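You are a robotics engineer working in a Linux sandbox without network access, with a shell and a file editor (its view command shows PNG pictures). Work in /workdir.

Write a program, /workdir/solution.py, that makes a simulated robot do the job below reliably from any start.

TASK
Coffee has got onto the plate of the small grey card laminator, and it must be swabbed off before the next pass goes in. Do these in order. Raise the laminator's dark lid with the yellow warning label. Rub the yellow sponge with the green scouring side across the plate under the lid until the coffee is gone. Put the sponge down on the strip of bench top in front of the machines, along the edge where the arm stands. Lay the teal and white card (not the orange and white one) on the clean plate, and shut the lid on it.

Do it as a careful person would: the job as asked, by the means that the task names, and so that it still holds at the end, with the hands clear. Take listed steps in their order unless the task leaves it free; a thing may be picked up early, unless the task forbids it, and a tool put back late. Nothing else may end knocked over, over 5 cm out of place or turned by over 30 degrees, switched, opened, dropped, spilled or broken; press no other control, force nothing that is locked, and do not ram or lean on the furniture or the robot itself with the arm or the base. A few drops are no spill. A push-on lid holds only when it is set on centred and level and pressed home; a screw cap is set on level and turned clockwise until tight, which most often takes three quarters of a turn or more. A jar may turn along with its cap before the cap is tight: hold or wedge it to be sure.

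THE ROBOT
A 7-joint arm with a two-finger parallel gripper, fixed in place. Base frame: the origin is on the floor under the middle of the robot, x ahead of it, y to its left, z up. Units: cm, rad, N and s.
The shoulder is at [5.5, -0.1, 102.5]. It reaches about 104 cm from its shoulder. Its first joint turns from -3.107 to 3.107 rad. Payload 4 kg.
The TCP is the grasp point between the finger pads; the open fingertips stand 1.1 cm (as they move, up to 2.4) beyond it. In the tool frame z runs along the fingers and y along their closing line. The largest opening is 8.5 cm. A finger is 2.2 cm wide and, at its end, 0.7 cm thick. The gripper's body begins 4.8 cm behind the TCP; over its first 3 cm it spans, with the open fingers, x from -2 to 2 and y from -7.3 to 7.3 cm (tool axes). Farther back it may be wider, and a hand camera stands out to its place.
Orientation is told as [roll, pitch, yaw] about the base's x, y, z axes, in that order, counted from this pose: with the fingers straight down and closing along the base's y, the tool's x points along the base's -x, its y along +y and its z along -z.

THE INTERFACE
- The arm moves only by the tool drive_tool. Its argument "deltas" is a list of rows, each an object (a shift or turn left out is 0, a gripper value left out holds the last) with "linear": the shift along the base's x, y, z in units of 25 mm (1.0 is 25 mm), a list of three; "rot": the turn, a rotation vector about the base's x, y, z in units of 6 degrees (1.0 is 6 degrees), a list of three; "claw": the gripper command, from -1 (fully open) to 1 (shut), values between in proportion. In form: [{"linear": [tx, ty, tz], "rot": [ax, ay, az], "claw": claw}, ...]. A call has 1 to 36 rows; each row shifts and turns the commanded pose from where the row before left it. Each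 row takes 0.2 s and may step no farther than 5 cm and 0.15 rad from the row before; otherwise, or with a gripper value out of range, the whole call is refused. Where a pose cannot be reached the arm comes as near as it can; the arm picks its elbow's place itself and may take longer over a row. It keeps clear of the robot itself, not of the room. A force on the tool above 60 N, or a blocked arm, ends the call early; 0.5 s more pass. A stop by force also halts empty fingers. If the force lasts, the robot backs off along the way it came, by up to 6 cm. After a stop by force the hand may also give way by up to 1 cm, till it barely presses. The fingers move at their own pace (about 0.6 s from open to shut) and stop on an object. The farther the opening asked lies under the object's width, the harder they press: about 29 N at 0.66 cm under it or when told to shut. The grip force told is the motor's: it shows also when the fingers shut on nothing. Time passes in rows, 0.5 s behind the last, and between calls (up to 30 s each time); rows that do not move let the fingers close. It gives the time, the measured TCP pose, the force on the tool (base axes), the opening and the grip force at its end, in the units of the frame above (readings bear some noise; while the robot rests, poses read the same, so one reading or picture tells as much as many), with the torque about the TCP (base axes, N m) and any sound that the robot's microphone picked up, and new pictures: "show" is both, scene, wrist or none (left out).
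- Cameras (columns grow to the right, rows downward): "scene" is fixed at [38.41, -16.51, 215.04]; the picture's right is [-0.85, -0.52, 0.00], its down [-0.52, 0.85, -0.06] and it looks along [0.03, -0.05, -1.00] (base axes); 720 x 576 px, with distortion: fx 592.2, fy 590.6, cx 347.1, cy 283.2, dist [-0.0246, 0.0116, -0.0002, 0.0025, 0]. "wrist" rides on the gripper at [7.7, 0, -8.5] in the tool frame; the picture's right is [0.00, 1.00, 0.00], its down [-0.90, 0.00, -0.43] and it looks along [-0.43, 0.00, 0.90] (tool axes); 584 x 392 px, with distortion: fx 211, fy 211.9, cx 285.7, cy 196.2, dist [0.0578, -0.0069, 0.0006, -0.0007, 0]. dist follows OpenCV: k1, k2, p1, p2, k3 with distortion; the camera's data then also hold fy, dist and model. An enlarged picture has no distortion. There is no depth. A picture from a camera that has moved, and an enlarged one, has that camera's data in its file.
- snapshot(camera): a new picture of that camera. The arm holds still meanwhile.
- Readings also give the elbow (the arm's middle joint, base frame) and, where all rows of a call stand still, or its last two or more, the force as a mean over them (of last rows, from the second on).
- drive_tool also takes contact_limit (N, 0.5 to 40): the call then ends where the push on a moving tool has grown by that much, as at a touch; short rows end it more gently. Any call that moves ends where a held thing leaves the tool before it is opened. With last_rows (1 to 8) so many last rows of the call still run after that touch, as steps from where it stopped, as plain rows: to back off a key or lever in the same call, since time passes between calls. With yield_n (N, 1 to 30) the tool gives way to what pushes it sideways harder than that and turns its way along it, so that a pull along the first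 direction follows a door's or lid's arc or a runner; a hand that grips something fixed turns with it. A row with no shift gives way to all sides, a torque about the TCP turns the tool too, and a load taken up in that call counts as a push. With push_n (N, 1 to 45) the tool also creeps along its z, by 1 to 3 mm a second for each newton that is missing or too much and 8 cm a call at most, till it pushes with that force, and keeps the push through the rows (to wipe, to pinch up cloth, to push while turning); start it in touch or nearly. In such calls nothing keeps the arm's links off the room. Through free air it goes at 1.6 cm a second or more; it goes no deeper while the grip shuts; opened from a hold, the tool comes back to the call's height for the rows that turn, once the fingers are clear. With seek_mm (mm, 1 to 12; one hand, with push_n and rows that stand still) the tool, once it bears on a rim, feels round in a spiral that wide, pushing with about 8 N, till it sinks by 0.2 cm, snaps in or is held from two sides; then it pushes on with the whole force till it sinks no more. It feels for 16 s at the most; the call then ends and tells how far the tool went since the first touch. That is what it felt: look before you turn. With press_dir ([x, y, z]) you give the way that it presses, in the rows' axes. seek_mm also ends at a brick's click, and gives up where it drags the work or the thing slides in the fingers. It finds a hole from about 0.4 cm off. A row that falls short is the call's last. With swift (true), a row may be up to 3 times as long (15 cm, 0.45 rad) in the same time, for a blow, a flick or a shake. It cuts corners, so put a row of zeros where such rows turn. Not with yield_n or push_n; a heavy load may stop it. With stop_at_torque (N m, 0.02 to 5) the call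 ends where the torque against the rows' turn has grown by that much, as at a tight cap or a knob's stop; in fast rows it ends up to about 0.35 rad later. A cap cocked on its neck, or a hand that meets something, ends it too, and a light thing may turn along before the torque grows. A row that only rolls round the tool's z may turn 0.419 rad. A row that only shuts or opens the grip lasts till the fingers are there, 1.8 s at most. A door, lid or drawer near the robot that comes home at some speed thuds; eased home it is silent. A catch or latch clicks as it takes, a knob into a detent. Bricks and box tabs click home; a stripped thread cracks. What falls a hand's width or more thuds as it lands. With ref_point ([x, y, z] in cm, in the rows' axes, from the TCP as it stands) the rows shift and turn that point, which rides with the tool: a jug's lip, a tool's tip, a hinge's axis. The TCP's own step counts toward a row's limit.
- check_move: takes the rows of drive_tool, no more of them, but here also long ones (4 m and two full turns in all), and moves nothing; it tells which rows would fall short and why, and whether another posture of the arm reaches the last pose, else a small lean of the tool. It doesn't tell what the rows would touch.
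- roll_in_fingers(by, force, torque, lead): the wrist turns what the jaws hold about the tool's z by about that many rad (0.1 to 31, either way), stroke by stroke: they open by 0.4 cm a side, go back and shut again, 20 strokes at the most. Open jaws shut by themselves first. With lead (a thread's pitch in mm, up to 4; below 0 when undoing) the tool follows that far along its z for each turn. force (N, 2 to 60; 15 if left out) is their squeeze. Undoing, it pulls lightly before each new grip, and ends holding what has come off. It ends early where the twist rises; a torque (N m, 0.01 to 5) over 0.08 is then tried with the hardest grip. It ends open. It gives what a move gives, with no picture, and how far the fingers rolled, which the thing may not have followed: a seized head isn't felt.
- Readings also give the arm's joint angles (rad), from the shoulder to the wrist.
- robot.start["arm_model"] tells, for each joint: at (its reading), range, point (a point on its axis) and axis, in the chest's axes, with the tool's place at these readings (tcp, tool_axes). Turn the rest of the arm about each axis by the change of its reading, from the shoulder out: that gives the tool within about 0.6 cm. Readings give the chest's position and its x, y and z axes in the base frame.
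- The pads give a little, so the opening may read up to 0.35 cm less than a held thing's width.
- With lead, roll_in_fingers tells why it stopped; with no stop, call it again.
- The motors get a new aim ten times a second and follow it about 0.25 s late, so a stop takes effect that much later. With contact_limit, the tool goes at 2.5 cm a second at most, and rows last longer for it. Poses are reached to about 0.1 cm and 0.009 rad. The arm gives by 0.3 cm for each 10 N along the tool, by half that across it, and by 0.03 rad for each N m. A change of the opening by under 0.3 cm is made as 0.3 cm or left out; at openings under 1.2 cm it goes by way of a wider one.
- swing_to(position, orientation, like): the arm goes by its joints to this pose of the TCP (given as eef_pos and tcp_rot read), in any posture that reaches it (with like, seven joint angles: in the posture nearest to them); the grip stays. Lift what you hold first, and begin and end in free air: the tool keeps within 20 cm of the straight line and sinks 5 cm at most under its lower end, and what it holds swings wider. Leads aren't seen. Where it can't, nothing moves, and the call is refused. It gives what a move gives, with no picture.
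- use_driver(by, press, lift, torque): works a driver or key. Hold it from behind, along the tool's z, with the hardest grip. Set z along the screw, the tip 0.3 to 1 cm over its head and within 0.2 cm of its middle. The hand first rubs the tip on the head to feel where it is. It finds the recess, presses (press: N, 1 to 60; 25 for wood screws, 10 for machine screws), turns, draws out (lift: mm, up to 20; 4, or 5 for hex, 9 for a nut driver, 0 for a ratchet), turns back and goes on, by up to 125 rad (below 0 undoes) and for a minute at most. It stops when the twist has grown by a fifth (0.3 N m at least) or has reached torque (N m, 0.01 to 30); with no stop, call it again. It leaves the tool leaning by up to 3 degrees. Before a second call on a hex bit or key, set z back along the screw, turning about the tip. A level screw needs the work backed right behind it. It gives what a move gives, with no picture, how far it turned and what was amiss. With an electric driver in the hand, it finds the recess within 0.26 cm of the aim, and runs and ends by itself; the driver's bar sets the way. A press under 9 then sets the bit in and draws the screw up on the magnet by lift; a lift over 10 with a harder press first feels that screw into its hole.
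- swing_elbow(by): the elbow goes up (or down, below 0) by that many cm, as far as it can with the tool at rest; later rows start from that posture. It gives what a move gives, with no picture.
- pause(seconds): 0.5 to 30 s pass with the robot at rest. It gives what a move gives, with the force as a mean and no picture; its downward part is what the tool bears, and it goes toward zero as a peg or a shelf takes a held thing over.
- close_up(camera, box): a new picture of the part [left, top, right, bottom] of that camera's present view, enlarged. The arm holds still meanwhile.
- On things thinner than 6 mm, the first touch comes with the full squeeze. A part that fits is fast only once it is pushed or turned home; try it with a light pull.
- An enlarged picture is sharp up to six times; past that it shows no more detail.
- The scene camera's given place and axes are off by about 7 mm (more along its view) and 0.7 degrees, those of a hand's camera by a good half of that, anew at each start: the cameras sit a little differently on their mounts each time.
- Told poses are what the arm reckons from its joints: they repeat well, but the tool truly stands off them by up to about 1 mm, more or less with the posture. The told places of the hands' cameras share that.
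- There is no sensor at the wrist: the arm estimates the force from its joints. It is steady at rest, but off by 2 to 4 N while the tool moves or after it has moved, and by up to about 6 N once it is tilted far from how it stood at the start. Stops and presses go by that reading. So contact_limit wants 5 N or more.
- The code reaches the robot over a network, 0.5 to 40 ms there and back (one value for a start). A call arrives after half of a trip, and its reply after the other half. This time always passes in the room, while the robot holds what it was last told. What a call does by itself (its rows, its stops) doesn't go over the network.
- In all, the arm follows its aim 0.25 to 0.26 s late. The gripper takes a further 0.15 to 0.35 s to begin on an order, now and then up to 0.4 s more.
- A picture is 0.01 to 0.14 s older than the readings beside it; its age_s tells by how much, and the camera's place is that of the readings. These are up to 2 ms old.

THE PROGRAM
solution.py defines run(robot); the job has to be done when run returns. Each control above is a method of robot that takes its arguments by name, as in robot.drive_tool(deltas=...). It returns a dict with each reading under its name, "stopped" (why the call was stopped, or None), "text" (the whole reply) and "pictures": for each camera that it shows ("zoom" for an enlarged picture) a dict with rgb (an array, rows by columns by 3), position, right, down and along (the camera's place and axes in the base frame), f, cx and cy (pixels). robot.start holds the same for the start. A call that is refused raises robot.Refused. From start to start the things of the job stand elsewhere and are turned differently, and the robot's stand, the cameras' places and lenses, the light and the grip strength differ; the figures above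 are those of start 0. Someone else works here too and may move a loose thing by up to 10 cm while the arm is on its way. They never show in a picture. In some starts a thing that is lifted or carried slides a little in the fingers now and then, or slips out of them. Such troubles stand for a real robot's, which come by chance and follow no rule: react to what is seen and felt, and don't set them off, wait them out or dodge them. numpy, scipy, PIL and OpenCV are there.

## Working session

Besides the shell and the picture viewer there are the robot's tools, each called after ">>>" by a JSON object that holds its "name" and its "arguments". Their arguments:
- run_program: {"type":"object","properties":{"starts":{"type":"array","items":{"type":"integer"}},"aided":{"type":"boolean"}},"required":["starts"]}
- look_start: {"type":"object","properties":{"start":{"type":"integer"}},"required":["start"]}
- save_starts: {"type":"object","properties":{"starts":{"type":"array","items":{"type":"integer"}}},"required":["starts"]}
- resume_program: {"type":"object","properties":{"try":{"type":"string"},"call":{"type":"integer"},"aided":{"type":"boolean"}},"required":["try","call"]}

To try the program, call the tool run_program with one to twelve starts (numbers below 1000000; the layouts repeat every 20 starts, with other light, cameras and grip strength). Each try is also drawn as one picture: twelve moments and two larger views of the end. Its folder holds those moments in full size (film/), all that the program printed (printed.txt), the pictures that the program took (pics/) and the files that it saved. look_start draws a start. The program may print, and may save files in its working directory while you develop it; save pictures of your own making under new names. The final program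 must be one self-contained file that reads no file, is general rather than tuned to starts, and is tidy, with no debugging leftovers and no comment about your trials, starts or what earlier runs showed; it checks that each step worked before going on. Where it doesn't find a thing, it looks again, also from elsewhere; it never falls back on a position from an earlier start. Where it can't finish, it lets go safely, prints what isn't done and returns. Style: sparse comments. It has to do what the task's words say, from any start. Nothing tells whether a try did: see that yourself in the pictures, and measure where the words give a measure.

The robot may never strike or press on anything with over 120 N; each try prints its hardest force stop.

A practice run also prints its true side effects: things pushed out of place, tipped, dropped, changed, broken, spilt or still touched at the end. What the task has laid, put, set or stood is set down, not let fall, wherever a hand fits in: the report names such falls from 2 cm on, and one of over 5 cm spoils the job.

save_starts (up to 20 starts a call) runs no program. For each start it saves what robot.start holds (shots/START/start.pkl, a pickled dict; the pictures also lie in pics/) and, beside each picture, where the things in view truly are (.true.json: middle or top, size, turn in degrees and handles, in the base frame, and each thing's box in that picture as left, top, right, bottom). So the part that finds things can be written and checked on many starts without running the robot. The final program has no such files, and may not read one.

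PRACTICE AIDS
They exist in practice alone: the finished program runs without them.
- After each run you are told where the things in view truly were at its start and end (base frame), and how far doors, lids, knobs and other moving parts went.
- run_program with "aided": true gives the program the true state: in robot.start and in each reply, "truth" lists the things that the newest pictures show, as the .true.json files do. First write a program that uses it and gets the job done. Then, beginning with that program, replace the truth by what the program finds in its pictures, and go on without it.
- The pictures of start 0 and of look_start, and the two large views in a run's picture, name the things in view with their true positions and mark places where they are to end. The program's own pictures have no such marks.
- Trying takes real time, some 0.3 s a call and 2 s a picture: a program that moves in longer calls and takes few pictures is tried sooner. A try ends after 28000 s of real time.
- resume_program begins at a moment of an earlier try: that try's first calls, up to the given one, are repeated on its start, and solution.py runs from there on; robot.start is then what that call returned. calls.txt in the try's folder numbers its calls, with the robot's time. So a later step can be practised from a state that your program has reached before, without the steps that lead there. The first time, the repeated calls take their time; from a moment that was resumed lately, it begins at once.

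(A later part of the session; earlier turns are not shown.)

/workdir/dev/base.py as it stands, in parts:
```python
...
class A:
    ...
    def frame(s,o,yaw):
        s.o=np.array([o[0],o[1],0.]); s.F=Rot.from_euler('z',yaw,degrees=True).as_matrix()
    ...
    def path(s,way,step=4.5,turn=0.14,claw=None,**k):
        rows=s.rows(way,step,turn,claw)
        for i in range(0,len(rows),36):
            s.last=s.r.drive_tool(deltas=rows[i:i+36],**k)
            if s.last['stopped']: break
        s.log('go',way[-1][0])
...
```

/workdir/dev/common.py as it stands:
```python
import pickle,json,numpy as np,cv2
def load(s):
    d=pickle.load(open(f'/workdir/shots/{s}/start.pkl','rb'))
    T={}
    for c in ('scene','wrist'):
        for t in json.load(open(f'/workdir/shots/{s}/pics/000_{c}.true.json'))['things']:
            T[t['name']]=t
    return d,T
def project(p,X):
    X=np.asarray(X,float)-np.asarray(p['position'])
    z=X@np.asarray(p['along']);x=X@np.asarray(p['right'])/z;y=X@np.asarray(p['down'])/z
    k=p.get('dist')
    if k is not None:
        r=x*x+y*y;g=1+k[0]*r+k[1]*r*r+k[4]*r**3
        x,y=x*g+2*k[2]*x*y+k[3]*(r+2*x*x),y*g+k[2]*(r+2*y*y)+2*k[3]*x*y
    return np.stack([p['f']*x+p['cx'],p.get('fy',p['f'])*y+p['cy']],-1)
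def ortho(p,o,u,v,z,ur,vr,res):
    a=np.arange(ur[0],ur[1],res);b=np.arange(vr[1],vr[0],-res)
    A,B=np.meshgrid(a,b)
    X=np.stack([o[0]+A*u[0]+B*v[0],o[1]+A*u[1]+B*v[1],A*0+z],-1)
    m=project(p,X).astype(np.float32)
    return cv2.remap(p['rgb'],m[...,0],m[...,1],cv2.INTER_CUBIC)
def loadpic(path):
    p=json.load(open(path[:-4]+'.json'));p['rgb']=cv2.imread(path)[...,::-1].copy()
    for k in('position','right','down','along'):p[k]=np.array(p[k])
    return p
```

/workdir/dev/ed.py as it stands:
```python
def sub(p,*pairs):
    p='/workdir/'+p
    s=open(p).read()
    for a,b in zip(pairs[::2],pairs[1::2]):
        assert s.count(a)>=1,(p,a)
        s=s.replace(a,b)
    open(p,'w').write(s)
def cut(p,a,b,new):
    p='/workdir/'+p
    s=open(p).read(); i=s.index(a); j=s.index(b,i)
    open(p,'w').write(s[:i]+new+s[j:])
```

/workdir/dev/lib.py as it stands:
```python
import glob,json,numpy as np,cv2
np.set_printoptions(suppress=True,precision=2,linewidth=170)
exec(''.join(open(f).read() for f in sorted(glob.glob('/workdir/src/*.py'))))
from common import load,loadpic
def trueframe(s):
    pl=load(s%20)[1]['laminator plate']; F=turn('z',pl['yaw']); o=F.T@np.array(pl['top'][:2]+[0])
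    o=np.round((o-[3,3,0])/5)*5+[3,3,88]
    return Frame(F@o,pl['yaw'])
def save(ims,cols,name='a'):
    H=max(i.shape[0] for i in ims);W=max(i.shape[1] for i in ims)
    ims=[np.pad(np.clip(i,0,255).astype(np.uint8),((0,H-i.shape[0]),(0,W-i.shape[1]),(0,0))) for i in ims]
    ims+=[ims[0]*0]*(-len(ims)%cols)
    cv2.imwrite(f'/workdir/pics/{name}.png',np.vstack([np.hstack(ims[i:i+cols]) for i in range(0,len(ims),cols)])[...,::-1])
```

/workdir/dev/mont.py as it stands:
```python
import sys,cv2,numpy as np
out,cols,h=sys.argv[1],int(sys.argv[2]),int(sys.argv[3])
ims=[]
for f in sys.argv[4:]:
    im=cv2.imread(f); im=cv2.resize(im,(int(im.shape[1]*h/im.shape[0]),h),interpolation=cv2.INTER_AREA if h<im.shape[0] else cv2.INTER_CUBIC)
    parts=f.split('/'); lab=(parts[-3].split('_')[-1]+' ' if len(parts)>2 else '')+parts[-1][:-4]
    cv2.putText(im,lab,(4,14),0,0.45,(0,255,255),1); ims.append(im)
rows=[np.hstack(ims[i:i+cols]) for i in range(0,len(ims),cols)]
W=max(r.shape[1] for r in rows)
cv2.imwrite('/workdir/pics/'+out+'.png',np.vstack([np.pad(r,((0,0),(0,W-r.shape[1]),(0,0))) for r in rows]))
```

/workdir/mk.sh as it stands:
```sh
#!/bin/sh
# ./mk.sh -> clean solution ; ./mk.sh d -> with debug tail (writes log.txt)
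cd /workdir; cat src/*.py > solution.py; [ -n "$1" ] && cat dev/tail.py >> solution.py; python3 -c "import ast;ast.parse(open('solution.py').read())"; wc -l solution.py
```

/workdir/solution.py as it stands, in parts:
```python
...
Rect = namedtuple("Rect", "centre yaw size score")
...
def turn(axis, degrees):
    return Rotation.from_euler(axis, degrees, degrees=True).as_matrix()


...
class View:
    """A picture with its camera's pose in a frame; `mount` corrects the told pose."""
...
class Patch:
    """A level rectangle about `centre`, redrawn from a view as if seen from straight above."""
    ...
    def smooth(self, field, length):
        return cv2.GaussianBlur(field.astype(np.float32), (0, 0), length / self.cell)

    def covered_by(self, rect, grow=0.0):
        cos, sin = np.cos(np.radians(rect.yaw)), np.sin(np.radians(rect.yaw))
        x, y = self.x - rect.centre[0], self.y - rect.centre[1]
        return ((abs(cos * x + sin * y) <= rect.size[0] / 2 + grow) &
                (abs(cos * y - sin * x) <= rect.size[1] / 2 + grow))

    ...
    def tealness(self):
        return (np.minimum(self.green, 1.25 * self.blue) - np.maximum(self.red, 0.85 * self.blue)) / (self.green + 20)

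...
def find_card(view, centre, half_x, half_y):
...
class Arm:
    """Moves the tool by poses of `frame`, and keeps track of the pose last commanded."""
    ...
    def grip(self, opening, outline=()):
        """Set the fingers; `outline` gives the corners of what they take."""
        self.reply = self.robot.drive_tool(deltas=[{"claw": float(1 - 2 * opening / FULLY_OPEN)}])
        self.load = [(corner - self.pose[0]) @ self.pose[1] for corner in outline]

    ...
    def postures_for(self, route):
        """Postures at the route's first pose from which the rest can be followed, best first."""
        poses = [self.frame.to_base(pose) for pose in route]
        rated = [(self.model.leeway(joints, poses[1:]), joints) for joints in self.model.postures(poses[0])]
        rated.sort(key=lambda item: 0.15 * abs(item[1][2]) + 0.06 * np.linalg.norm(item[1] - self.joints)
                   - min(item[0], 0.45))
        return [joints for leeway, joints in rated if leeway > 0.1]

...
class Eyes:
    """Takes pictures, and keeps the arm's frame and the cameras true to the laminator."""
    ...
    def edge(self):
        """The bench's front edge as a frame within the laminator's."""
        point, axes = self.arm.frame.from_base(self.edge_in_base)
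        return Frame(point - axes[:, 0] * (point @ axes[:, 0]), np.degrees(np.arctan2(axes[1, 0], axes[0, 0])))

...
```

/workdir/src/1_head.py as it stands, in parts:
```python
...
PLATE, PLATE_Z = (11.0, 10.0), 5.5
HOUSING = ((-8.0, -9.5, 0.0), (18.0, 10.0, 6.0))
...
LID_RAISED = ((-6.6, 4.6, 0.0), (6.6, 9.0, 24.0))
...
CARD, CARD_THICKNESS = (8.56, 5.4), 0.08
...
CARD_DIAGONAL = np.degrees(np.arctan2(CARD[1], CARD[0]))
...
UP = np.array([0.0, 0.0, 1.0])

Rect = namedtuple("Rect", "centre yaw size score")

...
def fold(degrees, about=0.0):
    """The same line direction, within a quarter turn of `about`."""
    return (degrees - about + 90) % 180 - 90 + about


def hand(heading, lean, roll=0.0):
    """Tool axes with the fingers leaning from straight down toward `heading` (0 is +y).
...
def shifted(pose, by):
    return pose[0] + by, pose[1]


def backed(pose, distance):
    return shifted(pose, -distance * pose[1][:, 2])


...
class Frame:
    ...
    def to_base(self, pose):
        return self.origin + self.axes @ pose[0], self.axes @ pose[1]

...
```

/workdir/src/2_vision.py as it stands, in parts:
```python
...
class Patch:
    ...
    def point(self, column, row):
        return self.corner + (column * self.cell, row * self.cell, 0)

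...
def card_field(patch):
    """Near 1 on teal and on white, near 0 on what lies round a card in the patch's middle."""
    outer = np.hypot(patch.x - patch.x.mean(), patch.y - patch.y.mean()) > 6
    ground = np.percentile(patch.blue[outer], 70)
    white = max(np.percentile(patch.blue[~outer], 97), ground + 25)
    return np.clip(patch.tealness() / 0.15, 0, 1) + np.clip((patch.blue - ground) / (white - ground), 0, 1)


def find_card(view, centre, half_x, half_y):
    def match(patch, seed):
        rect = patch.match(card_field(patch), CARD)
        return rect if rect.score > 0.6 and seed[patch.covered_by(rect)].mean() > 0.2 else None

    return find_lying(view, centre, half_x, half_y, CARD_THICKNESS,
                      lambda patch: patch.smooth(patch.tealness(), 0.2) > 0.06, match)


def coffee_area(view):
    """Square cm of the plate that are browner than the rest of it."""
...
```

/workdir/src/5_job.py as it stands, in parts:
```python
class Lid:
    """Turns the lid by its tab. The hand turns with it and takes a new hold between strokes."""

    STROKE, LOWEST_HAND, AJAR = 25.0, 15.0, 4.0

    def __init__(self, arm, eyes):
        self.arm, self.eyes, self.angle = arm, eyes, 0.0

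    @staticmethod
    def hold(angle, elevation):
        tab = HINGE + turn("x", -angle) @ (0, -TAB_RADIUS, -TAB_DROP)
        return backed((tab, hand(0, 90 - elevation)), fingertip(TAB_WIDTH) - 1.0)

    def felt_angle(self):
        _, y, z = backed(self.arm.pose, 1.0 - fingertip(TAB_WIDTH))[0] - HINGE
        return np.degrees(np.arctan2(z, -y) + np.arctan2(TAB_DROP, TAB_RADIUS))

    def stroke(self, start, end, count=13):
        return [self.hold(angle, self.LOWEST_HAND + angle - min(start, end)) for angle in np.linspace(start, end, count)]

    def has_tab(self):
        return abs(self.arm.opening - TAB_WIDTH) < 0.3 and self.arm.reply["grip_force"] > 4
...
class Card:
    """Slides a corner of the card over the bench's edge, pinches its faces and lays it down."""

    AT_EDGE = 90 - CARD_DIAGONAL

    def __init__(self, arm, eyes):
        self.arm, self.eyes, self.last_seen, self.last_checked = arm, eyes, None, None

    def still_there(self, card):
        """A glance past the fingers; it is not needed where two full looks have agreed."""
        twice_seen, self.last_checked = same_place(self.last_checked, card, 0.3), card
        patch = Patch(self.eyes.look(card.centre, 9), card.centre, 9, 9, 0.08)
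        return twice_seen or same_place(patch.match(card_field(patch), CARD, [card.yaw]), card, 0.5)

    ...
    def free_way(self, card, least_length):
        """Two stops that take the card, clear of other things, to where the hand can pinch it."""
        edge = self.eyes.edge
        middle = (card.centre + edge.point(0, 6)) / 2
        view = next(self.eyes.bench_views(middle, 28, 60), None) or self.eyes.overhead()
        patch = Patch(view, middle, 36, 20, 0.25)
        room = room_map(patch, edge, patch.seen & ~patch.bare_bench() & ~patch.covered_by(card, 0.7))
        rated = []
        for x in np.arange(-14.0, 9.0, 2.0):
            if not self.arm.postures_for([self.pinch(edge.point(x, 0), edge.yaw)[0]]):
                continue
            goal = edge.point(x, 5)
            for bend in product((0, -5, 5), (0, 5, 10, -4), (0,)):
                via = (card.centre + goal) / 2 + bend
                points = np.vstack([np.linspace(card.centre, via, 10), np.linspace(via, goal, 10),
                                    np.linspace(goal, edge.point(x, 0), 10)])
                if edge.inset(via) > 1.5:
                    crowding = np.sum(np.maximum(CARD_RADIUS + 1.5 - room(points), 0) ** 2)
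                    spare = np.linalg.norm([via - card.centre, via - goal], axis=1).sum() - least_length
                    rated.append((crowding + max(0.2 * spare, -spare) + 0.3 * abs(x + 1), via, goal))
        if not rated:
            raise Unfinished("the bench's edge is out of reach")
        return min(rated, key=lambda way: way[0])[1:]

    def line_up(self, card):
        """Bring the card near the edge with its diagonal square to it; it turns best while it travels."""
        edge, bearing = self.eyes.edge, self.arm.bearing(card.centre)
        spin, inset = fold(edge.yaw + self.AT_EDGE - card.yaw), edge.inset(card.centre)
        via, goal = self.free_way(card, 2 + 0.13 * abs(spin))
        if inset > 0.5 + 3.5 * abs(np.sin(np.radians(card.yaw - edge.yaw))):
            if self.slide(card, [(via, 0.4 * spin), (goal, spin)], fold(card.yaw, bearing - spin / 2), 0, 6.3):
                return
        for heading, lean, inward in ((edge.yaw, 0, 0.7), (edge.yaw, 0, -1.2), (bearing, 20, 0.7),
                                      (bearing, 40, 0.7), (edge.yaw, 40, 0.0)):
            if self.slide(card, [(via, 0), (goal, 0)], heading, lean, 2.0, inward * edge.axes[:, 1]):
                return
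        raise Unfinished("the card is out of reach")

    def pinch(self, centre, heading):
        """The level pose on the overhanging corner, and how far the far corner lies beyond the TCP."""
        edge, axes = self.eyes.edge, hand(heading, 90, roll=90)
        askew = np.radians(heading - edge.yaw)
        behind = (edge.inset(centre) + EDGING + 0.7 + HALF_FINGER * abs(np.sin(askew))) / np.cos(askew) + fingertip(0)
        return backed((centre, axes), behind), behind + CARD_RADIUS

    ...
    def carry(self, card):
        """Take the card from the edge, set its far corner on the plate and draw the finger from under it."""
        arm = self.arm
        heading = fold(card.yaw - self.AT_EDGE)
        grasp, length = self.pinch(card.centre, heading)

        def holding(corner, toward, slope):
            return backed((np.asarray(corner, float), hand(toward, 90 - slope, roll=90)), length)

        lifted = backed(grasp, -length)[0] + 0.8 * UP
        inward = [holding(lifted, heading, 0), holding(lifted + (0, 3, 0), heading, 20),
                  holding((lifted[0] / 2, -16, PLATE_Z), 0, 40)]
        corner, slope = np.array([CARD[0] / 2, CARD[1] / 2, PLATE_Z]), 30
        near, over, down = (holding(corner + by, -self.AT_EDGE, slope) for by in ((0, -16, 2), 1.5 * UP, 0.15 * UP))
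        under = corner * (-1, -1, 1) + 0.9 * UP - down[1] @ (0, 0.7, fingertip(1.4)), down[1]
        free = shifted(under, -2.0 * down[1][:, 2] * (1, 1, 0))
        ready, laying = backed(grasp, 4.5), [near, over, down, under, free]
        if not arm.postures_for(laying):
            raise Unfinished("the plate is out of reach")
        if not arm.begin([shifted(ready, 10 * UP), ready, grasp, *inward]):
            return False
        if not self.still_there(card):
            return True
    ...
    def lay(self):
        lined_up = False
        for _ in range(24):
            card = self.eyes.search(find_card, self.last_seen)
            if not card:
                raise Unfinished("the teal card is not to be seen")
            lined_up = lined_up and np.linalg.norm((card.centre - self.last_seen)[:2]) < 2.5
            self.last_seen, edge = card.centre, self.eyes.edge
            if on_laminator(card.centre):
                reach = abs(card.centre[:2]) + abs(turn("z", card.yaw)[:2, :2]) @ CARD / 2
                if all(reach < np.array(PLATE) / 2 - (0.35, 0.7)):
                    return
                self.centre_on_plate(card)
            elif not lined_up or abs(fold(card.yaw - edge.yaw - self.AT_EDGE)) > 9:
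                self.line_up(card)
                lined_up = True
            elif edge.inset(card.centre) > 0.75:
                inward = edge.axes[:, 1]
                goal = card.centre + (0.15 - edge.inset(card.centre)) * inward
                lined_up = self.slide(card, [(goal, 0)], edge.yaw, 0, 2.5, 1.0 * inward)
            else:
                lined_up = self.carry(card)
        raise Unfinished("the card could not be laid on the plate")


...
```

```bash
cd /workdir && ls runs/031_start1402/pics/*.png | xargs -n1 basename | tr '\n' ' '; ls runs/031_start1402/film | tr '\n' ' '; python3 dev/mont.py a 6 250 $(ls runs/031_start1402/pics/*.png | tail -25 | head -24)
```

```text
000_scene.png 000_wrist.png 004_zoom.png 008_zoom.png 013_zoom.png 016_zoom.png 020_zoom.png 023_zoom.png 029_zoom.png 055_zoom.png 059_wrist.png 063_wrist.png 067_zoom.png 071_wrist.png 079_zoom.png 091_zoom.png 092_scene.png 102_zoom.png 105_wrist.png 108_zoom.png 112_wrist.png 117_zoom.png 123_zoom.png 126_wrist.png 132_zoom.png 143_zoom.png 147_wrist.png 152_zoom.png 164_zoom.png 170_zoom.png 181_zoom.png 185_zoom.png 204_zoom.png 208_wrist.png 213_zoom.png 224_zoom.png 229_zoom.png 240_zoom.png 245_zoom.png 267_zoom.png 298_zoom.png 301_zoom.png 00_0s.png 01_33s.png 02_49s.png 03_74s.png 04_96s.png 05_127s.png 06_153s.png 07_196s.png 08_242s.png 09_301s.png 10_355s.png 11_433s.png 
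```

View /workdir/pics/a.png

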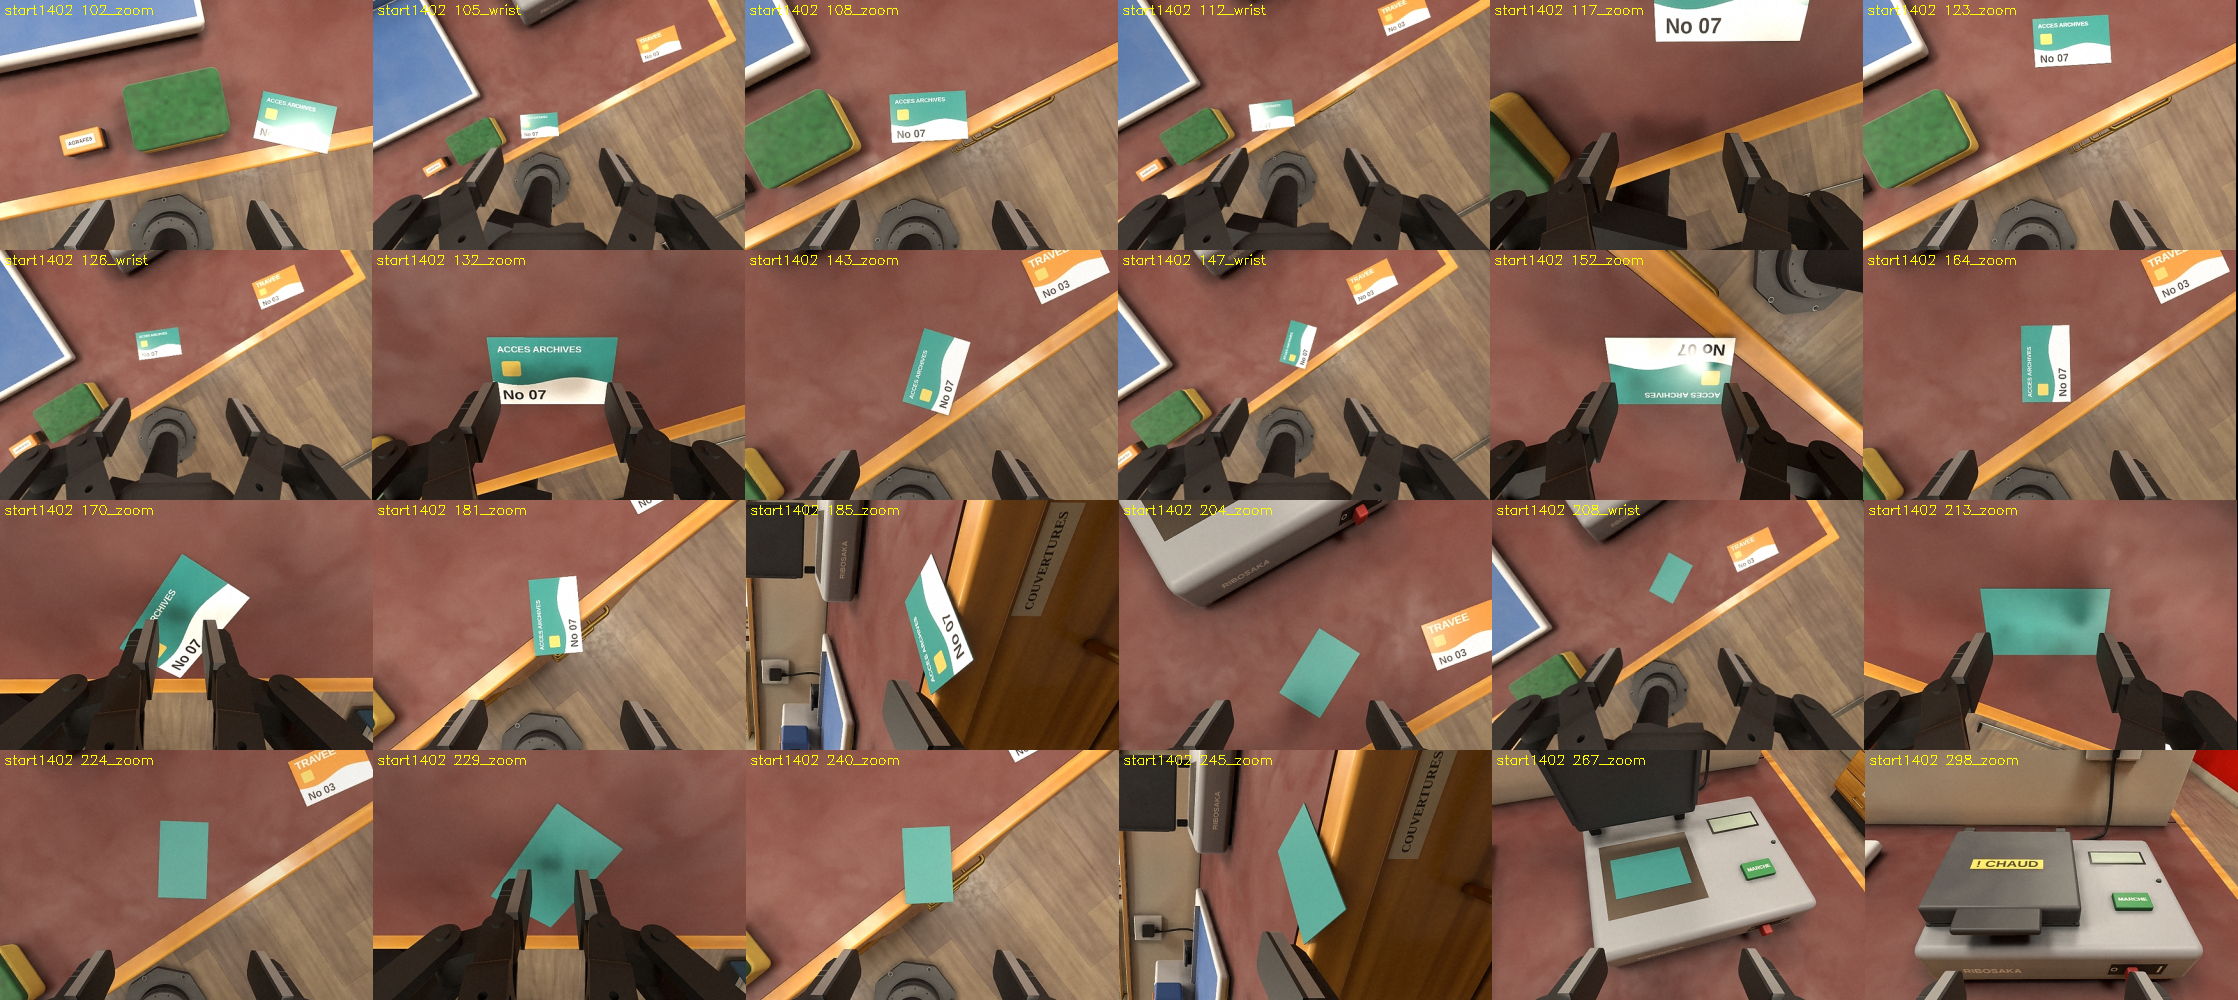

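```bash
cd /workdir && cp solution.py dev/solution_v031.py && cat dev/inject.py && sed -n '155,180p' runs/031_start1402/calls.txt | tr '\n' ';' && cd dev && cat > t12.py <<'E'
from lib import *
import sys
from multiprocessing import Pool
def one(d):
    s=int(d.split('start')[1]); T=trueframe(s); out=[]
    for f in sorted(glob.glob(d+'/pics/*_zoom.png'))[10:]:
        p=loadpic(f); v=View(p,T,np.zeros(6),8.5)
        if not 15<v.position[2]<26: continue
        h,w=p['rgb'].shape[:2]; ray=v.axes@[(w/2-p['cx'])/p['f'],(h/2-p['cy'])/p['f'],1]; c=v.position-ray*v.position[2]/ray[2]
        r=find_card(v,c,16,16)
        if not r: continue
        P=Patch(v,r.centre,9,9,0.08); teal=P.smooth(P.tealness(),0.2)>0.06
        ins=P.covered_by(r,-0.3)&P.seen
        b=[teal[P.covered_by(Rect(r.centre+turn('z',r.yaw)@(0,k*2.1,0),r.yaw,(7.8,0.5),0))].mean() for k in(-1,1)]
        out.append((round(teal[ins].mean(),2),round(min(b),2),round(max(b),2),f[14:]))
    return out
if __name__=='__main__':
    R=sorted(sum(Pool(6).map(one,glob.glob('/workdir/runs/02[4-7]_*')+glob.glob('/workdir/runs/031_*')),[]))
    print(len(R)); [print(*r) for r in R[:3]+R[-9:]]; print(sorted(float(r[1]) for r in R)[-10:])
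E
python3 t12.py; python3 -c "
from common import load
print(load(0)[0]['arm_model']['range'])"
```

```text
_run2 = run
def run(robot):
    seed = int(robot.start["pictures"]["scene"]["rgb"].sum()) % 100000
    rng = np.random.default_rng(seed)
    plan = [float(rng.uniform(-17, -12)), float(rng.uniform(-9, -2))] if seed % 2 else [float(rng.uniform(-12, -6))]
    print("drops at", plan)
    old = Arm.move
    def move(self, *poses, **k):
        import sys
        if sys._getframe(2).f_code.co_name == 'carry' and k.get('step') == 2.0 and plan:
            old(self, shifted(poses[0], (0, plan.pop(0), 0.2)), step=2.0)
            self.grip(4.0); self.grip(0)
            return False
        return old(self, *poses, **k)
    Arm.move = move
    _run2(robot)
155 254.6 s pause;156 254.6 s close_up;157 255.9 s drive_tool;158 257.2 s drive_tool;159 260.1 s drive_tool;160 261.3 s drive_tool;161 262.4 s drive_tool;162 265.5 s drive_tool;163 267.4 s swing_to;164 269.3 s swing_to;165 270.7 s swing_to;166 272.0 s swing_to;167 273.4 s swing_to;168 274.7 s swing_to;169 275.9 s drive_tool;170 277.4 s drive_tool;171 281.5 s swing_to;172 282.5 s pause;173 282.5 s close_up;174 284.3 s swing_to;175 285.3 s pause;176 285.3 s snapshot;177 288.6 s swing_to;178 289.7 s drive_tool;179 290.6 s drive_tool;180 291.6 s pause;203
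0.4 0.0 0.55 026_start319/pics/131_zoom.png
0.43 0.0 0.57 027_start319/pics/131_zoom.png
0.44 0.0 0.56 024_start119/pics/127_zoom.png
0.66 0.0 1.0 025_start203/pics/224_zoom.png
0.66 0.0 1.0 026_start212/pics/146_zoom.png
0.66 0.0 1.0 026_start212/pics/166_zoom.png
0.66 0.0 1.0 026_start212/pics/183_zoom.png
0.66 0.0 1.0 026_start212/pics/210_zoom.png
1.0 1.0 1.0 031_start1402/pics/204_zoom.png
1.0 1.0 1.0 031_start1402/pics/224_zoom.png
1.0 1.0 1.0 031_start1402/pics/240_zoom.png
1.0 1.0 1.0 031_start1402/pics/267_zoom.png
[0.0, 0.0, 0.0, 0.0, 0.0, 0.0, 1.0, 1.0, 1.0, 1.0]
[[-3.05433, 3.05433], [-2.19911, 2.19911], [-3.05433, 3.05433], [0.03491, 2.53073], [-3.05433, 3.05433], [-2.04204, 2.04204], [-3.05433, 3.05433]]
```

```bash
cd /workdir && python3 - <<'E'
import sys; sys.path.insert(0,'/workdir/dev')
from ed import sub
sub('src/1_head.py','''Rect = namedtuple("Rect", "centre yaw size score")''','''Rect = namedtuple("Rect", "centre yaw size score face_down", defaults=[False])''')
sub('src/2_vision.py','''def find_card(view, centre, half_x, half_y):
    def match(patch, seed):
        rect = patch.match(card_field(patch), CARD)
        return rect if rect.score > 0.6 and seed[patch.covered_by(rect)].mean() > 0.2 else None
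''','''def find_card(view, centre, half_x, half_y):
    """The teal card: its face is white along one long side, its back is teal all over."""
    def match(patch, seed):
        rect = patch.match(card_field(patch), CARD)
        if rect.score < 0.6 or seed[patch.covered_by(rect)].mean() < 0.2:
            return None
        sides = [rect._replace(centre=rect.centre + turn("z", rect.yaw) @ (0, y, 0), size=(7.8, 0.5))
                 for y in (-2.1, 2.1)]
        return rect._replace(face_down=all(seed[patch.covered_by(side)].mean() > 0.3 for side in sides))
''')
sub('src/5_job.py','''    """Slides a corner of the card over the bench's edge, pinches its faces and lays it down."""

    AT_EDGE = 90 - CARD_DIAGONAL

''','''    """Slides a corner of the card over the bench's edge, pinches its faces and lays it down face up."""

''','''    def still_there(self, card):''','''    @staticmethod
    def diagonal(card):
        """The heading of the diagonal that the card is held along."""
        return fold(card.yaw - 90 + (-CARD_DIAGONAL if card.face_down else CARD_DIAGONAL))

    def still_there(self, card):''',
'''self.pinch(edge.point(x, 0), edge.yaw)[0]''','''self.pinch(edge.point(x, 0), edge.yaw, card.face_down)[0]''',
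'''fold(edge.yaw + self.AT_EDGE - card.yaw)''','''fold(edge.yaw - self.diagonal(card))''',
'''    def pinch(self, centre, heading):''','''    def pinch(self, centre, heading, face_down):''',
'''hand(heading, 90, roll=90)''','''hand(heading, 90, -90 if face_down else 90)''',
'''        heading = fold(card.yaw - self.AT_EDGE)
        grasp, length = self.pinch(card.centre, heading)

        def holding(corner, toward, slope):
            return backed((np.asarray(corner, float), hand(toward, 90 - slope, roll=90)), length)

        lifted = backed(grasp, -length)[0] + 0.8 * UP
        inward = [holding(lifted, heading, 0), holding(lifted + (0, 3, 0), heading, 20),
                  holding((lifted[0] / 2, -16, PLATE_Z), 0, 40)]
        corner, slope = np.array([CARD[0] / 2, CARD[1] / 2, PLATE_Z]), 30
        near, over, down = (holding(corner + by, -self.AT_EDGE, slope) for by in ((0, -16, 2), 1.5 * UP, 0.15 * UP))
''','''        heading = self.diagonal(card)
        grasp, length = self.pinch(card.centre, heading, card.face_down)

        def holding(corner, toward, slope, face_down=False):
            return backed((np.asarray(corner, float), hand(toward, 90 - slope, -90 if face_down else 90)), length)

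        lifted = backed(grasp, -length)[0] + 0.8 * UP
        inward = [holding(*stop, card.face_down) for stop in
                  ((lifted, heading, 0), (lifted + (0, 3, 0), heading, 20), ((lifted[0] / 2, -16, PLATE_Z), 0, 40))]
        corner = np.array([CARD[0] / 2, CARD[1] / 2, PLATE_Z])
        near, over, down = (holding(corner + by, CARD_DIAGONAL - 90, 30) for by in ((0, -16, 2), 1.5 * UP, 0.15 * UP))
''','''abs(fold(card.yaw - edge.yaw - self.AT_EDGE)) > 9''','''abs(fold(self.diagonal(card) - edge.yaw)) > 9''')
E
grep -n AT_EDGE src/*.py; cd dev && cat > t13.py <<'E'
from lib import *
class R: pass
for s in range(20):
    r=R(); r.start=load(s)[0]; a=Arm(r); a.frame=trueframe(s); a.obstacles=[HOUSING,LID_RAISED]
    e=Eyes(r,a); e.edge_in_base=a.frame.to_base((np.array([0,-31.,0]),np.eye(3))); c=Card(a,e)
    out=[]
    for fd in (False,True):
        row=''
        for x in np.arange(-14,9,2.):
            g,L=c.pinch(np.array([x,-30.8,0.08]),0,fd)
            H=lambda co,t,sl: backed((np.asarray(co,float),hand(t,90-sl,-90 if fd else 90)),L)
            l=backed(g,-L)[0]+0.8*UP; rd=backed(g,4.5)
            P=a.postures_for([shifted(rd,10*UP),rd,g,H(l,0,0),H(l+(0,3,0),0,20),H((l[0]/2,-16,5.5),0,40)])
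            row+=str(min(len(P),9))
        out.append(row)
    print(s,*out)
E
python3 t13.py
cat > inject3.py <<'E'


_run2 = run
def run(robot):
    import sys
    g = globals(); todo = [1]
    fc = g['find_card']
    def find_card(*a):
        r = fc(*a)
        return r._replace(face_down=True) if r and todo else r
    g['find_card'] = find_card
    old = Arm.move
    def move(self, *poses, **k):
        if sys._getframe(2).f_code.co_name == 'carry' and k.get('step') == 2.0 and todo:
            todo.pop()
            old(self, shifted(poses[0], (0, -19, -6.3)), step=2.0)
            self.grip(1.4); old(self, backed(self.pose, 3), step=0.4); old(self, shifted(self.pose, 4 * UP)); self.grip(0)
            return False
        return old(self, *poses, **k)
    Arm.move = move
    _run2(robot)
E
cd .. && ./mk.sh d && cat dev/inject3.py >> solution.py
```

```text
0 003666666666 002666666666
1 000444446444 000444446444
2 666666666777 666666666777
3 666666666667 666666666667
4 666666666667 666666666667
5 002666666666 002666666666
6 888888887777 888888887777
7 666666666667 666666666667
8 888888887777 888888887777
9 666666777777 666666777777
10 003666666666 002666666666
11 666666777777 666666777777
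12 888886666665 888886666665
13 003666666666 003666666666
14 008888866666 008888866666
15 002666666666 002666666666
16 666666777777 666666777777
17 000444446444 000444446444
18 666666666777 666666666777
19 444446444444 444446444444
1291 solution.py
```

>>> {"name": "run_program", "arguments": {"starts": [0,1,2,6,9,14], "aided": true}}

```text
start 0: the program ran to its end; ended at 487 s after 292 calls; force stops 0; side effects: none; picture: runs/032_start0/film.png
truly, at the start (base frame, cm): card laminator hot lid middle [24.8, -71.5, 94.9], turned to -0.0 degrees (shut 0.0, open 95.0); sponge middle [16.3, -43.6, 89.6]; binding bench front top [72.5, 12.4, 88.0], turned -135.0 degrees; archive pass middle [5.5, -49.3, 88.0], turned 176.0 degrees; laminator plate top [24.8, -71.4, 93.5], turned -135.0 degrees
truly, at the end (base frame, cm): card laminator hot lid middle [24.8, -71.5, 94.9], turned to -0.0 degrees (shut 0.0, open 95.0); sponge middle [18.6, -41.6, 89.6]; binding bench front top [72.5, 12.4, 88.0], turned -135.0 degrees; laminator plate top [24.7, -71.4, 93.5], turned -135.0 degrees; card laminator power switch middle [9.9, -72.7, 91.0], slid to 0.0 (shut 0.0, open 1.2); staple cartridge middle [32.9, -25.8, 88.9], turned -133.0 degrees; card laminator start key middle [14.0, -77.9, 93.8], slid to -0.0 (shut 0.0, open 0.2); shelf card middle [-5.3, -65.4, 88.0], turned -144.0 degrees; card laminator middle [21.6, -75.3, 91.8], turned -135.0 degrees
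truly, parts that move: card laminator hot lid turns from 0 (shut) to 95 (open) degrees: -0 at the start, -0 to 93.3 on the way, -0 at the end; card laminator power switch slides from 0 (shut) to 12 (open) mm: 0 at the start, 0 to 0 on the way, 0 at the end; card laminator start key slides from 0 (shut) to 2 (open) mm: -0 at the start, -0 to -0 on the way, -0 at the end; cover drawer slides from 0 (shut) to 343 (open) mm: 0 at the start, 0 to 0 on the way, 0 at the end; electric stapler magazine cover turns from 0 (shut) to 95 (open) degrees: -0 at the start, -0 to -0 on the way, -0 at the end; pencil drawer slides from 0 (shut) to 343 (open) mm: 0 at the start, 0 to 0 on the way, 0 at the end
The job is done.

start 1: the program ran to its end; ended at 588 s after 344 calls; force stops 0; side effects: none; picture: runs/032_start1/film.png
truly, at the start (base frame, cm): card laminator hot lid middle [21.3, -68.0, 94.9], turned to -0.0 degrees (shut 0.0, open 95.0); sponge middle [13.7, -36.2, 89.6]; binding bench front top [68.9, 15.9, 88.0], turned -135.0 degrees; archive pass middle [8.2, -53.6, 88.0], turned -106.0 degrees; laminator plate top [21.2, -67.9, 93.5], turned -135.0 degrees; staple cartridge middle [29.3, -22.3, 88.9], turned -133.0 degrees; electric stapler staple key middle [59.4, -35.3, 100.8], slid to -0.0 (shut 0.0, open 0.2); electric stapler middle [48.1, -39.6, 94.2], turned -135.0 degrees; cancelling perforator lever middle [74.4, -16.4, 122.0], turned to -0.0 degrees (shut 0.0, open 52.0)
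truly, at the end (base frame, cm): card laminator hot lid middle [21.3, -67.9, 94.9], turned to -0.0 degrees (shut 0.0, open 95.0); sponge middle [13.4, -40.2, 89.6]; binding bench front top [68.9, 15.9, 88.0], turned -135.0 degrees; laminator plate top [21.2, -67.9, 93.5], turned -135.0 degrees; card laminator power switch middle [6.3, -69.1, 91.0], slid to 0.0 (shut 0.0, open 1.2); shelf card middle [-8.8, -61.9, 88.0], turned -144.0 degrees; card laminator start key middle [10.5, -74.4, 93.8], slid to -0.0 (shut 0.0, open 0.2); card laminator middle [18.0, -71.8, 91.8], turned -135.0 degrees; staple cartridge middle [29.3, -22.3, 88.9], turned -133.0 degrees
truly, parts that move: card laminator hot lid turns from 0 (shut) to 95 (open) degrees: -0 at the start, -0 to 93.1 on the way, -0 at the end; electric stapler staple key slides from 0 (shut) to 2 (open) mm: -0 at the start, -0 to -0 on the way, -0 at the end; cancelling perforator lever turns from 0 (shut) to 52 (open) degrees: -0 at the start, -0 to -0 on the way, -0 at the end; card laminator power switch slides from 0 (shut) to 12 (open) mm: 0 at the start, 0 to 0 on the way, 0 at the end; card laminator start key slides from 0 (shut) to 2 (open) mm: -0 at the start, -0 to -0 on the way, -0 at the end; cover drawer slides from 0 (shut) to 343 (open) mm: 0 at the start, 0 to 0 on the way, 0 at the end; electric stapler magazine cover turns from 0 (shut) to 95 (open) degrees: -0 at the start, -0 to -0 on the way, -0 at the end; pencil drawer slides from 0 (shut) to 343 (open) mm: 0 at the start, 0 to 0 on the way, 0 at the end
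The job is done.

start 2: the program ran to its end; ended at 420 s after 236 calls; force stops 0; side effects: none; picture: runs/032_start2/film.png
truly, at the start (base frame, cm): card laminator hot lid middle [17.8, -78.6, 94.9], turned to -0.0 degrees (shut 0.0, open 95.0); sponge middle [12.8, -55.4, 89.6]; binding bench front top [65.4, 5.3, 88.0], turned -135.0 degrees; archive pass middle [7.8, -47.5, 88.0], turned -159.0 degrees; laminator plate top [17.7, -78.5, 93.5], turned -135.0 degrees; staple cartridge middle [25.8, -32.9, 88.9], turned -133.0 degrees
truly, at the end (base frame, cm): card laminator hot lid middle [17.8, -78.5, 94.9], turned to -0.0 degrees (shut 0.0, open 95.0); sponge middle [20.3, -40.0, 89.6]; binding bench front top [65.4, 5.3, 88.0], turned -135.0 degrees; laminator plate top [17.7, -78.5, 93.5], turned -135.0 degrees; staple cartridge middle [25.8, -32.9, 88.9], turned -133.0 degrees; electric stapler staple key middle [55.9, -46.0, 100.8], slid to -0.0 (shut 0.0, open 0.2); electric stapler middle [44.6, -50.2, 94.2], turned -135.0 degrees; electric stapler magazine cover middle [51.7, -57.3, 92.8], turned to -0.0 degrees (shut 0.0, open 95.0)
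truly, parts that move: card laminator hot lid turns from 0 (shut) to 95 (open) degrees: -0 at the start, -0 to 92.4 on the way, -0 at the end; card laminator power switch slides from 0 (shut) to 12 (open) mm: 0 at the start, 0 to 0 on the way, 0 at the end; card laminator start key slides from 0 (shut) to 2 (open) mm: -0 at the start, -0 to -0 on the way, -0 at the end; cover drawer slides from 0 (shut) to 343 (open) mm: 0 at the start, 0 to 0 on the way, 0 at the end; electric stapler magazine cover turns from 0 (shut) to 95 (open) degrees: -0 at the start, -0 to -0 on the way, -0 at the end; pencil drawer slides from 0 (shut) to 343 (open) mm: 0 at the start, 0 to 0 on the way, 0 at the end; electric stapler staple key slides from 0 (shut) to 2 (open) mm: -0 at the start, -0 to -0 on the way, -0 at the end
The job is done.

start 6: the program ran to its end; ended at 467 s after 272 calls; force stops 0; side effects: none; picture: runs/032_start6/film.png
truly, at the start (base frame, cm): card laminator hot lid middle [68.1, -43.0, 94.9], turned to -0.0 degrees (shut 0.0, open 95.0); sponge middle [49.2, -31.7, 89.6]; binding bench front top [42.5, 50.0, 88.0], turned -90.0 degrees; archive pass middle [43.4, -47.6, 88.0], turned -65.0 degrees; laminator plate top [68.0, -43.0, 93.5], turned -90.0 degrees; staple cartridge middle [41.5, -5.0, 88.9], turned -88.0 degrees
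truly, at the end (base frame, cm): card laminator hot lid middle [68.1, -43.0, 94.9], turned to -0.0 degrees (shut 0.0, open 95.0); sponge middle [42.7, -30.4, 89.6]; binding bench front top [42.5, 50.0, 88.0], turned -90.0 degrees; laminator plate top [68.0, -43.0, 93.5], turned -90.0 degrees; card laminator power switch middle [58.3, -54.4, 91.0], slid to 0.0 (shut 0.0, open 1.2); shelf card middle [42.5, -60.0, 88.0], turned -99.0 degrees; card laminator start key middle [65.0, -55.2, 93.8], slid to -0.0 (shut 0.0, open 0.2); card laminator middle [68.5, -48.0, 91.8], turned -90.0 degrees; staple cartridge middle [41.5, -5.0, 88.9], turned -88.0 degrees
truly, parts that move: card laminator hot lid turns from 0 (shut) to 95 (open) degrees: -0 at the start, -0 to 93.2 on the way, -0 at the end; card laminator power switch slides from 0 (shut) to 12 (open) mm: 0 at the start, 0 to 0 on the way, 0 at the end; card laminator start key slides from 0 (shut) to 2 (open) mm: -0 at the start, -0 to -0 on the way, -0 at the end; cover drawer slides from 0 (shut) to 343 (open) mm: 0 at the start, 0 to 0 on the way, 0 at the end; electric stapler magazine cover turns from 0 (shut) to 95 (open) degrees: -0 at the start, -0 to -0 on the way, -0 at the end; pencil drawer slides from 0 (shut) to 343 (open) mm: 0 at the start, 0 to 0 on the way, 0 at the end; electric stapler staple key slides from 0 (shut) to 2 (open) mm: -0 at the start, -0 to -0 on the way, -0 at the end
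The job is done.

start 9: the program ran to its end; ended at 415 s after 235 calls; force stops 0; side effects: none; picture: runs/032_start9/film.png
truly, at the start (base frame, cm): card laminator hot lid middle [24.8, -78.6, 94.9], turned to -0.0 degrees (shut 0.0, open 95.0); sponge middle [19.9, -47.7, 89.6]; binding bench front top [72.5, 5.3, 88.0], turned -135.0 degrees; archive pass middle [17.3, -56.1, 88.0], turned 9.0 degrees; laminator plate top [24.8, -78.5, 93.5], turned -135.0 degrees; staple cartridge middle [32.9, -32.9, 88.9], turned -133.0 degrees
truly, at the end (base frame, cm): card laminator hot lid middle [24.8, -78.5, 94.9], turned to -0.0 degrees (shut 0.0, open 95.0); sponge middle [23.1, -44.4, 89.6]; binding bench front top [72.5, 5.3, 88.0], turned -135.0 degrees; laminator plate top [24.7, -78.5, 93.5], turned -135.0 degrees; staple cartridge middle [32.9, -32.9, 88.9], turned -133.0 degrees; card laminator power switch middle [9.9, -79.7, 91.0], slid to 0.0 (shut 0.0, open 1.2); card laminator middle [21.6, -82.4, 91.8], turned -135.0 degrees; card laminator start key middle [14.0, -85.0, 93.8], slid to -0.0 (shut 0.0, open 0.2); shelf card middle [-5.3, -72.5, 88.0], turned -144.0 degrees
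truly, parts that move: card laminator hot lid turns from 0 (shut) to 95 (open) degrees: -0 at the start, -0 to 92.8 on the way, -0 at the end; card laminator power switch slides from 0 (shut) to 12 (open) mm: 0 at the start, 0 to 0 on the way, 0 at the end; card laminator start key slides from 0 (shut) to 2 (open) mm: -0 at the start, -0 to -0 on the way, -0 at the end; cover drawer slides from 0 (shut) to 343 (open) mm: 0 at the start, 0 to 0 on the way, 0 at the end; electric stapler magazine cover turns from 0 (shut) to 95 (open) degrees: -0 at the start, -0 to -0 on the way, -0 at the end; pencil drawer slides from 0 (shut) to 343 (open) mm: 0 at the start, 0 to 0 on the way, 0 at the end; electric stapler staple key slides from 0 (shut) to 2 (open) mm: -0 at the start, -0 to -0 on the way, -0 at the end
The job is done.

start 14: the program ran to its end; ended at 417 s after 267 calls; force stops 0; side effects: none; picture: runs/032_start14/film.png
truly, at the start (base frame, cm): card laminator hot lid middle [63.1, -38.0, 94.9], turned to -0.0 degrees (shut 0.0, open 95.0); sponge middle [40.4, -30.3, 89.6]; binding bench front top [37.5, 55.0, 88.0], turned -90.0 degrees; archive pass middle [39.8, -44.6, 88.0], turned -77.0 degrees; laminator plate top [63.0, -38.0, 93.5], turned -90.0 degrees; staple cartridge middle [36.5, 0.0, 88.9], turned -88.0 degrees; electric stapler staple key middle [67.0, 12.0, 100.8], slid to -0.0 (shut 0.0, open 0.2); electric stapler middle [62.0, 1.0, 94.2], turned -90.0 degrees
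truly, at the end (base frame, cm): card laminator hot lid middle [63.1, -38.0, 94.9], turned to -0.0 degrees (shut 0.0, open 95.0); sponge middle [37.6, -23.9, 89.6]; binding bench front top [37.5, 55.0, 88.0], turned -90.0 degrees; laminator plate top [63.0, -38.0, 93.5], turned -90.0 degrees; card laminator power switch middle [53.3, -49.4, 91.0], slid to 0.0 (shut 0.0, open 1.2); shelf card middle [37.5, -55.0, 88.0], turned -99.0 degrees; card laminator start key middle [60.0, -50.2, 93.8], slid to -0.0 (shut 0.0, open 0.2); card laminator middle [63.5, -43.0, 91.8], turned -90.0 degrees; staple cartridge middle [36.5, 0.0, 88.9], turned -88.0 degrees
truly, parts that move: card laminator hot lid turns from 0 (shut) to 95 (open) degrees: -0 at the start, -0 to 93.6 on the way, -0 at the end; electric stapler staple key slides from 0 (shut) to 2 (open) mm: -0 at the start, -0 to -0 on the way, -0 at the end; card laminator power switch slides from 0 (shut) to 12 (open) mm: 0 at the start, 0 to 0 on the way, 0 at the end; card laminator start key slides from 0 (shut) to 2 (open) mm: -0 at the start, -0 to -0 on the way, -0 at the end; cover drawer slides from 0 (shut) to 343 (open) mm: 0 at the start, 0 to 0 on the way, 0 at the end; electric stapler magazine cover turns from 0 (shut) to 95 (open) degrees: -0 at the start, -0 to -0 on the way, -0 at the end; pencil drawer slides from 0 (shut) to 343 (open) mm: 0 at the start, 0 to 0 on the way, 0 at the end
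The job is done.
```

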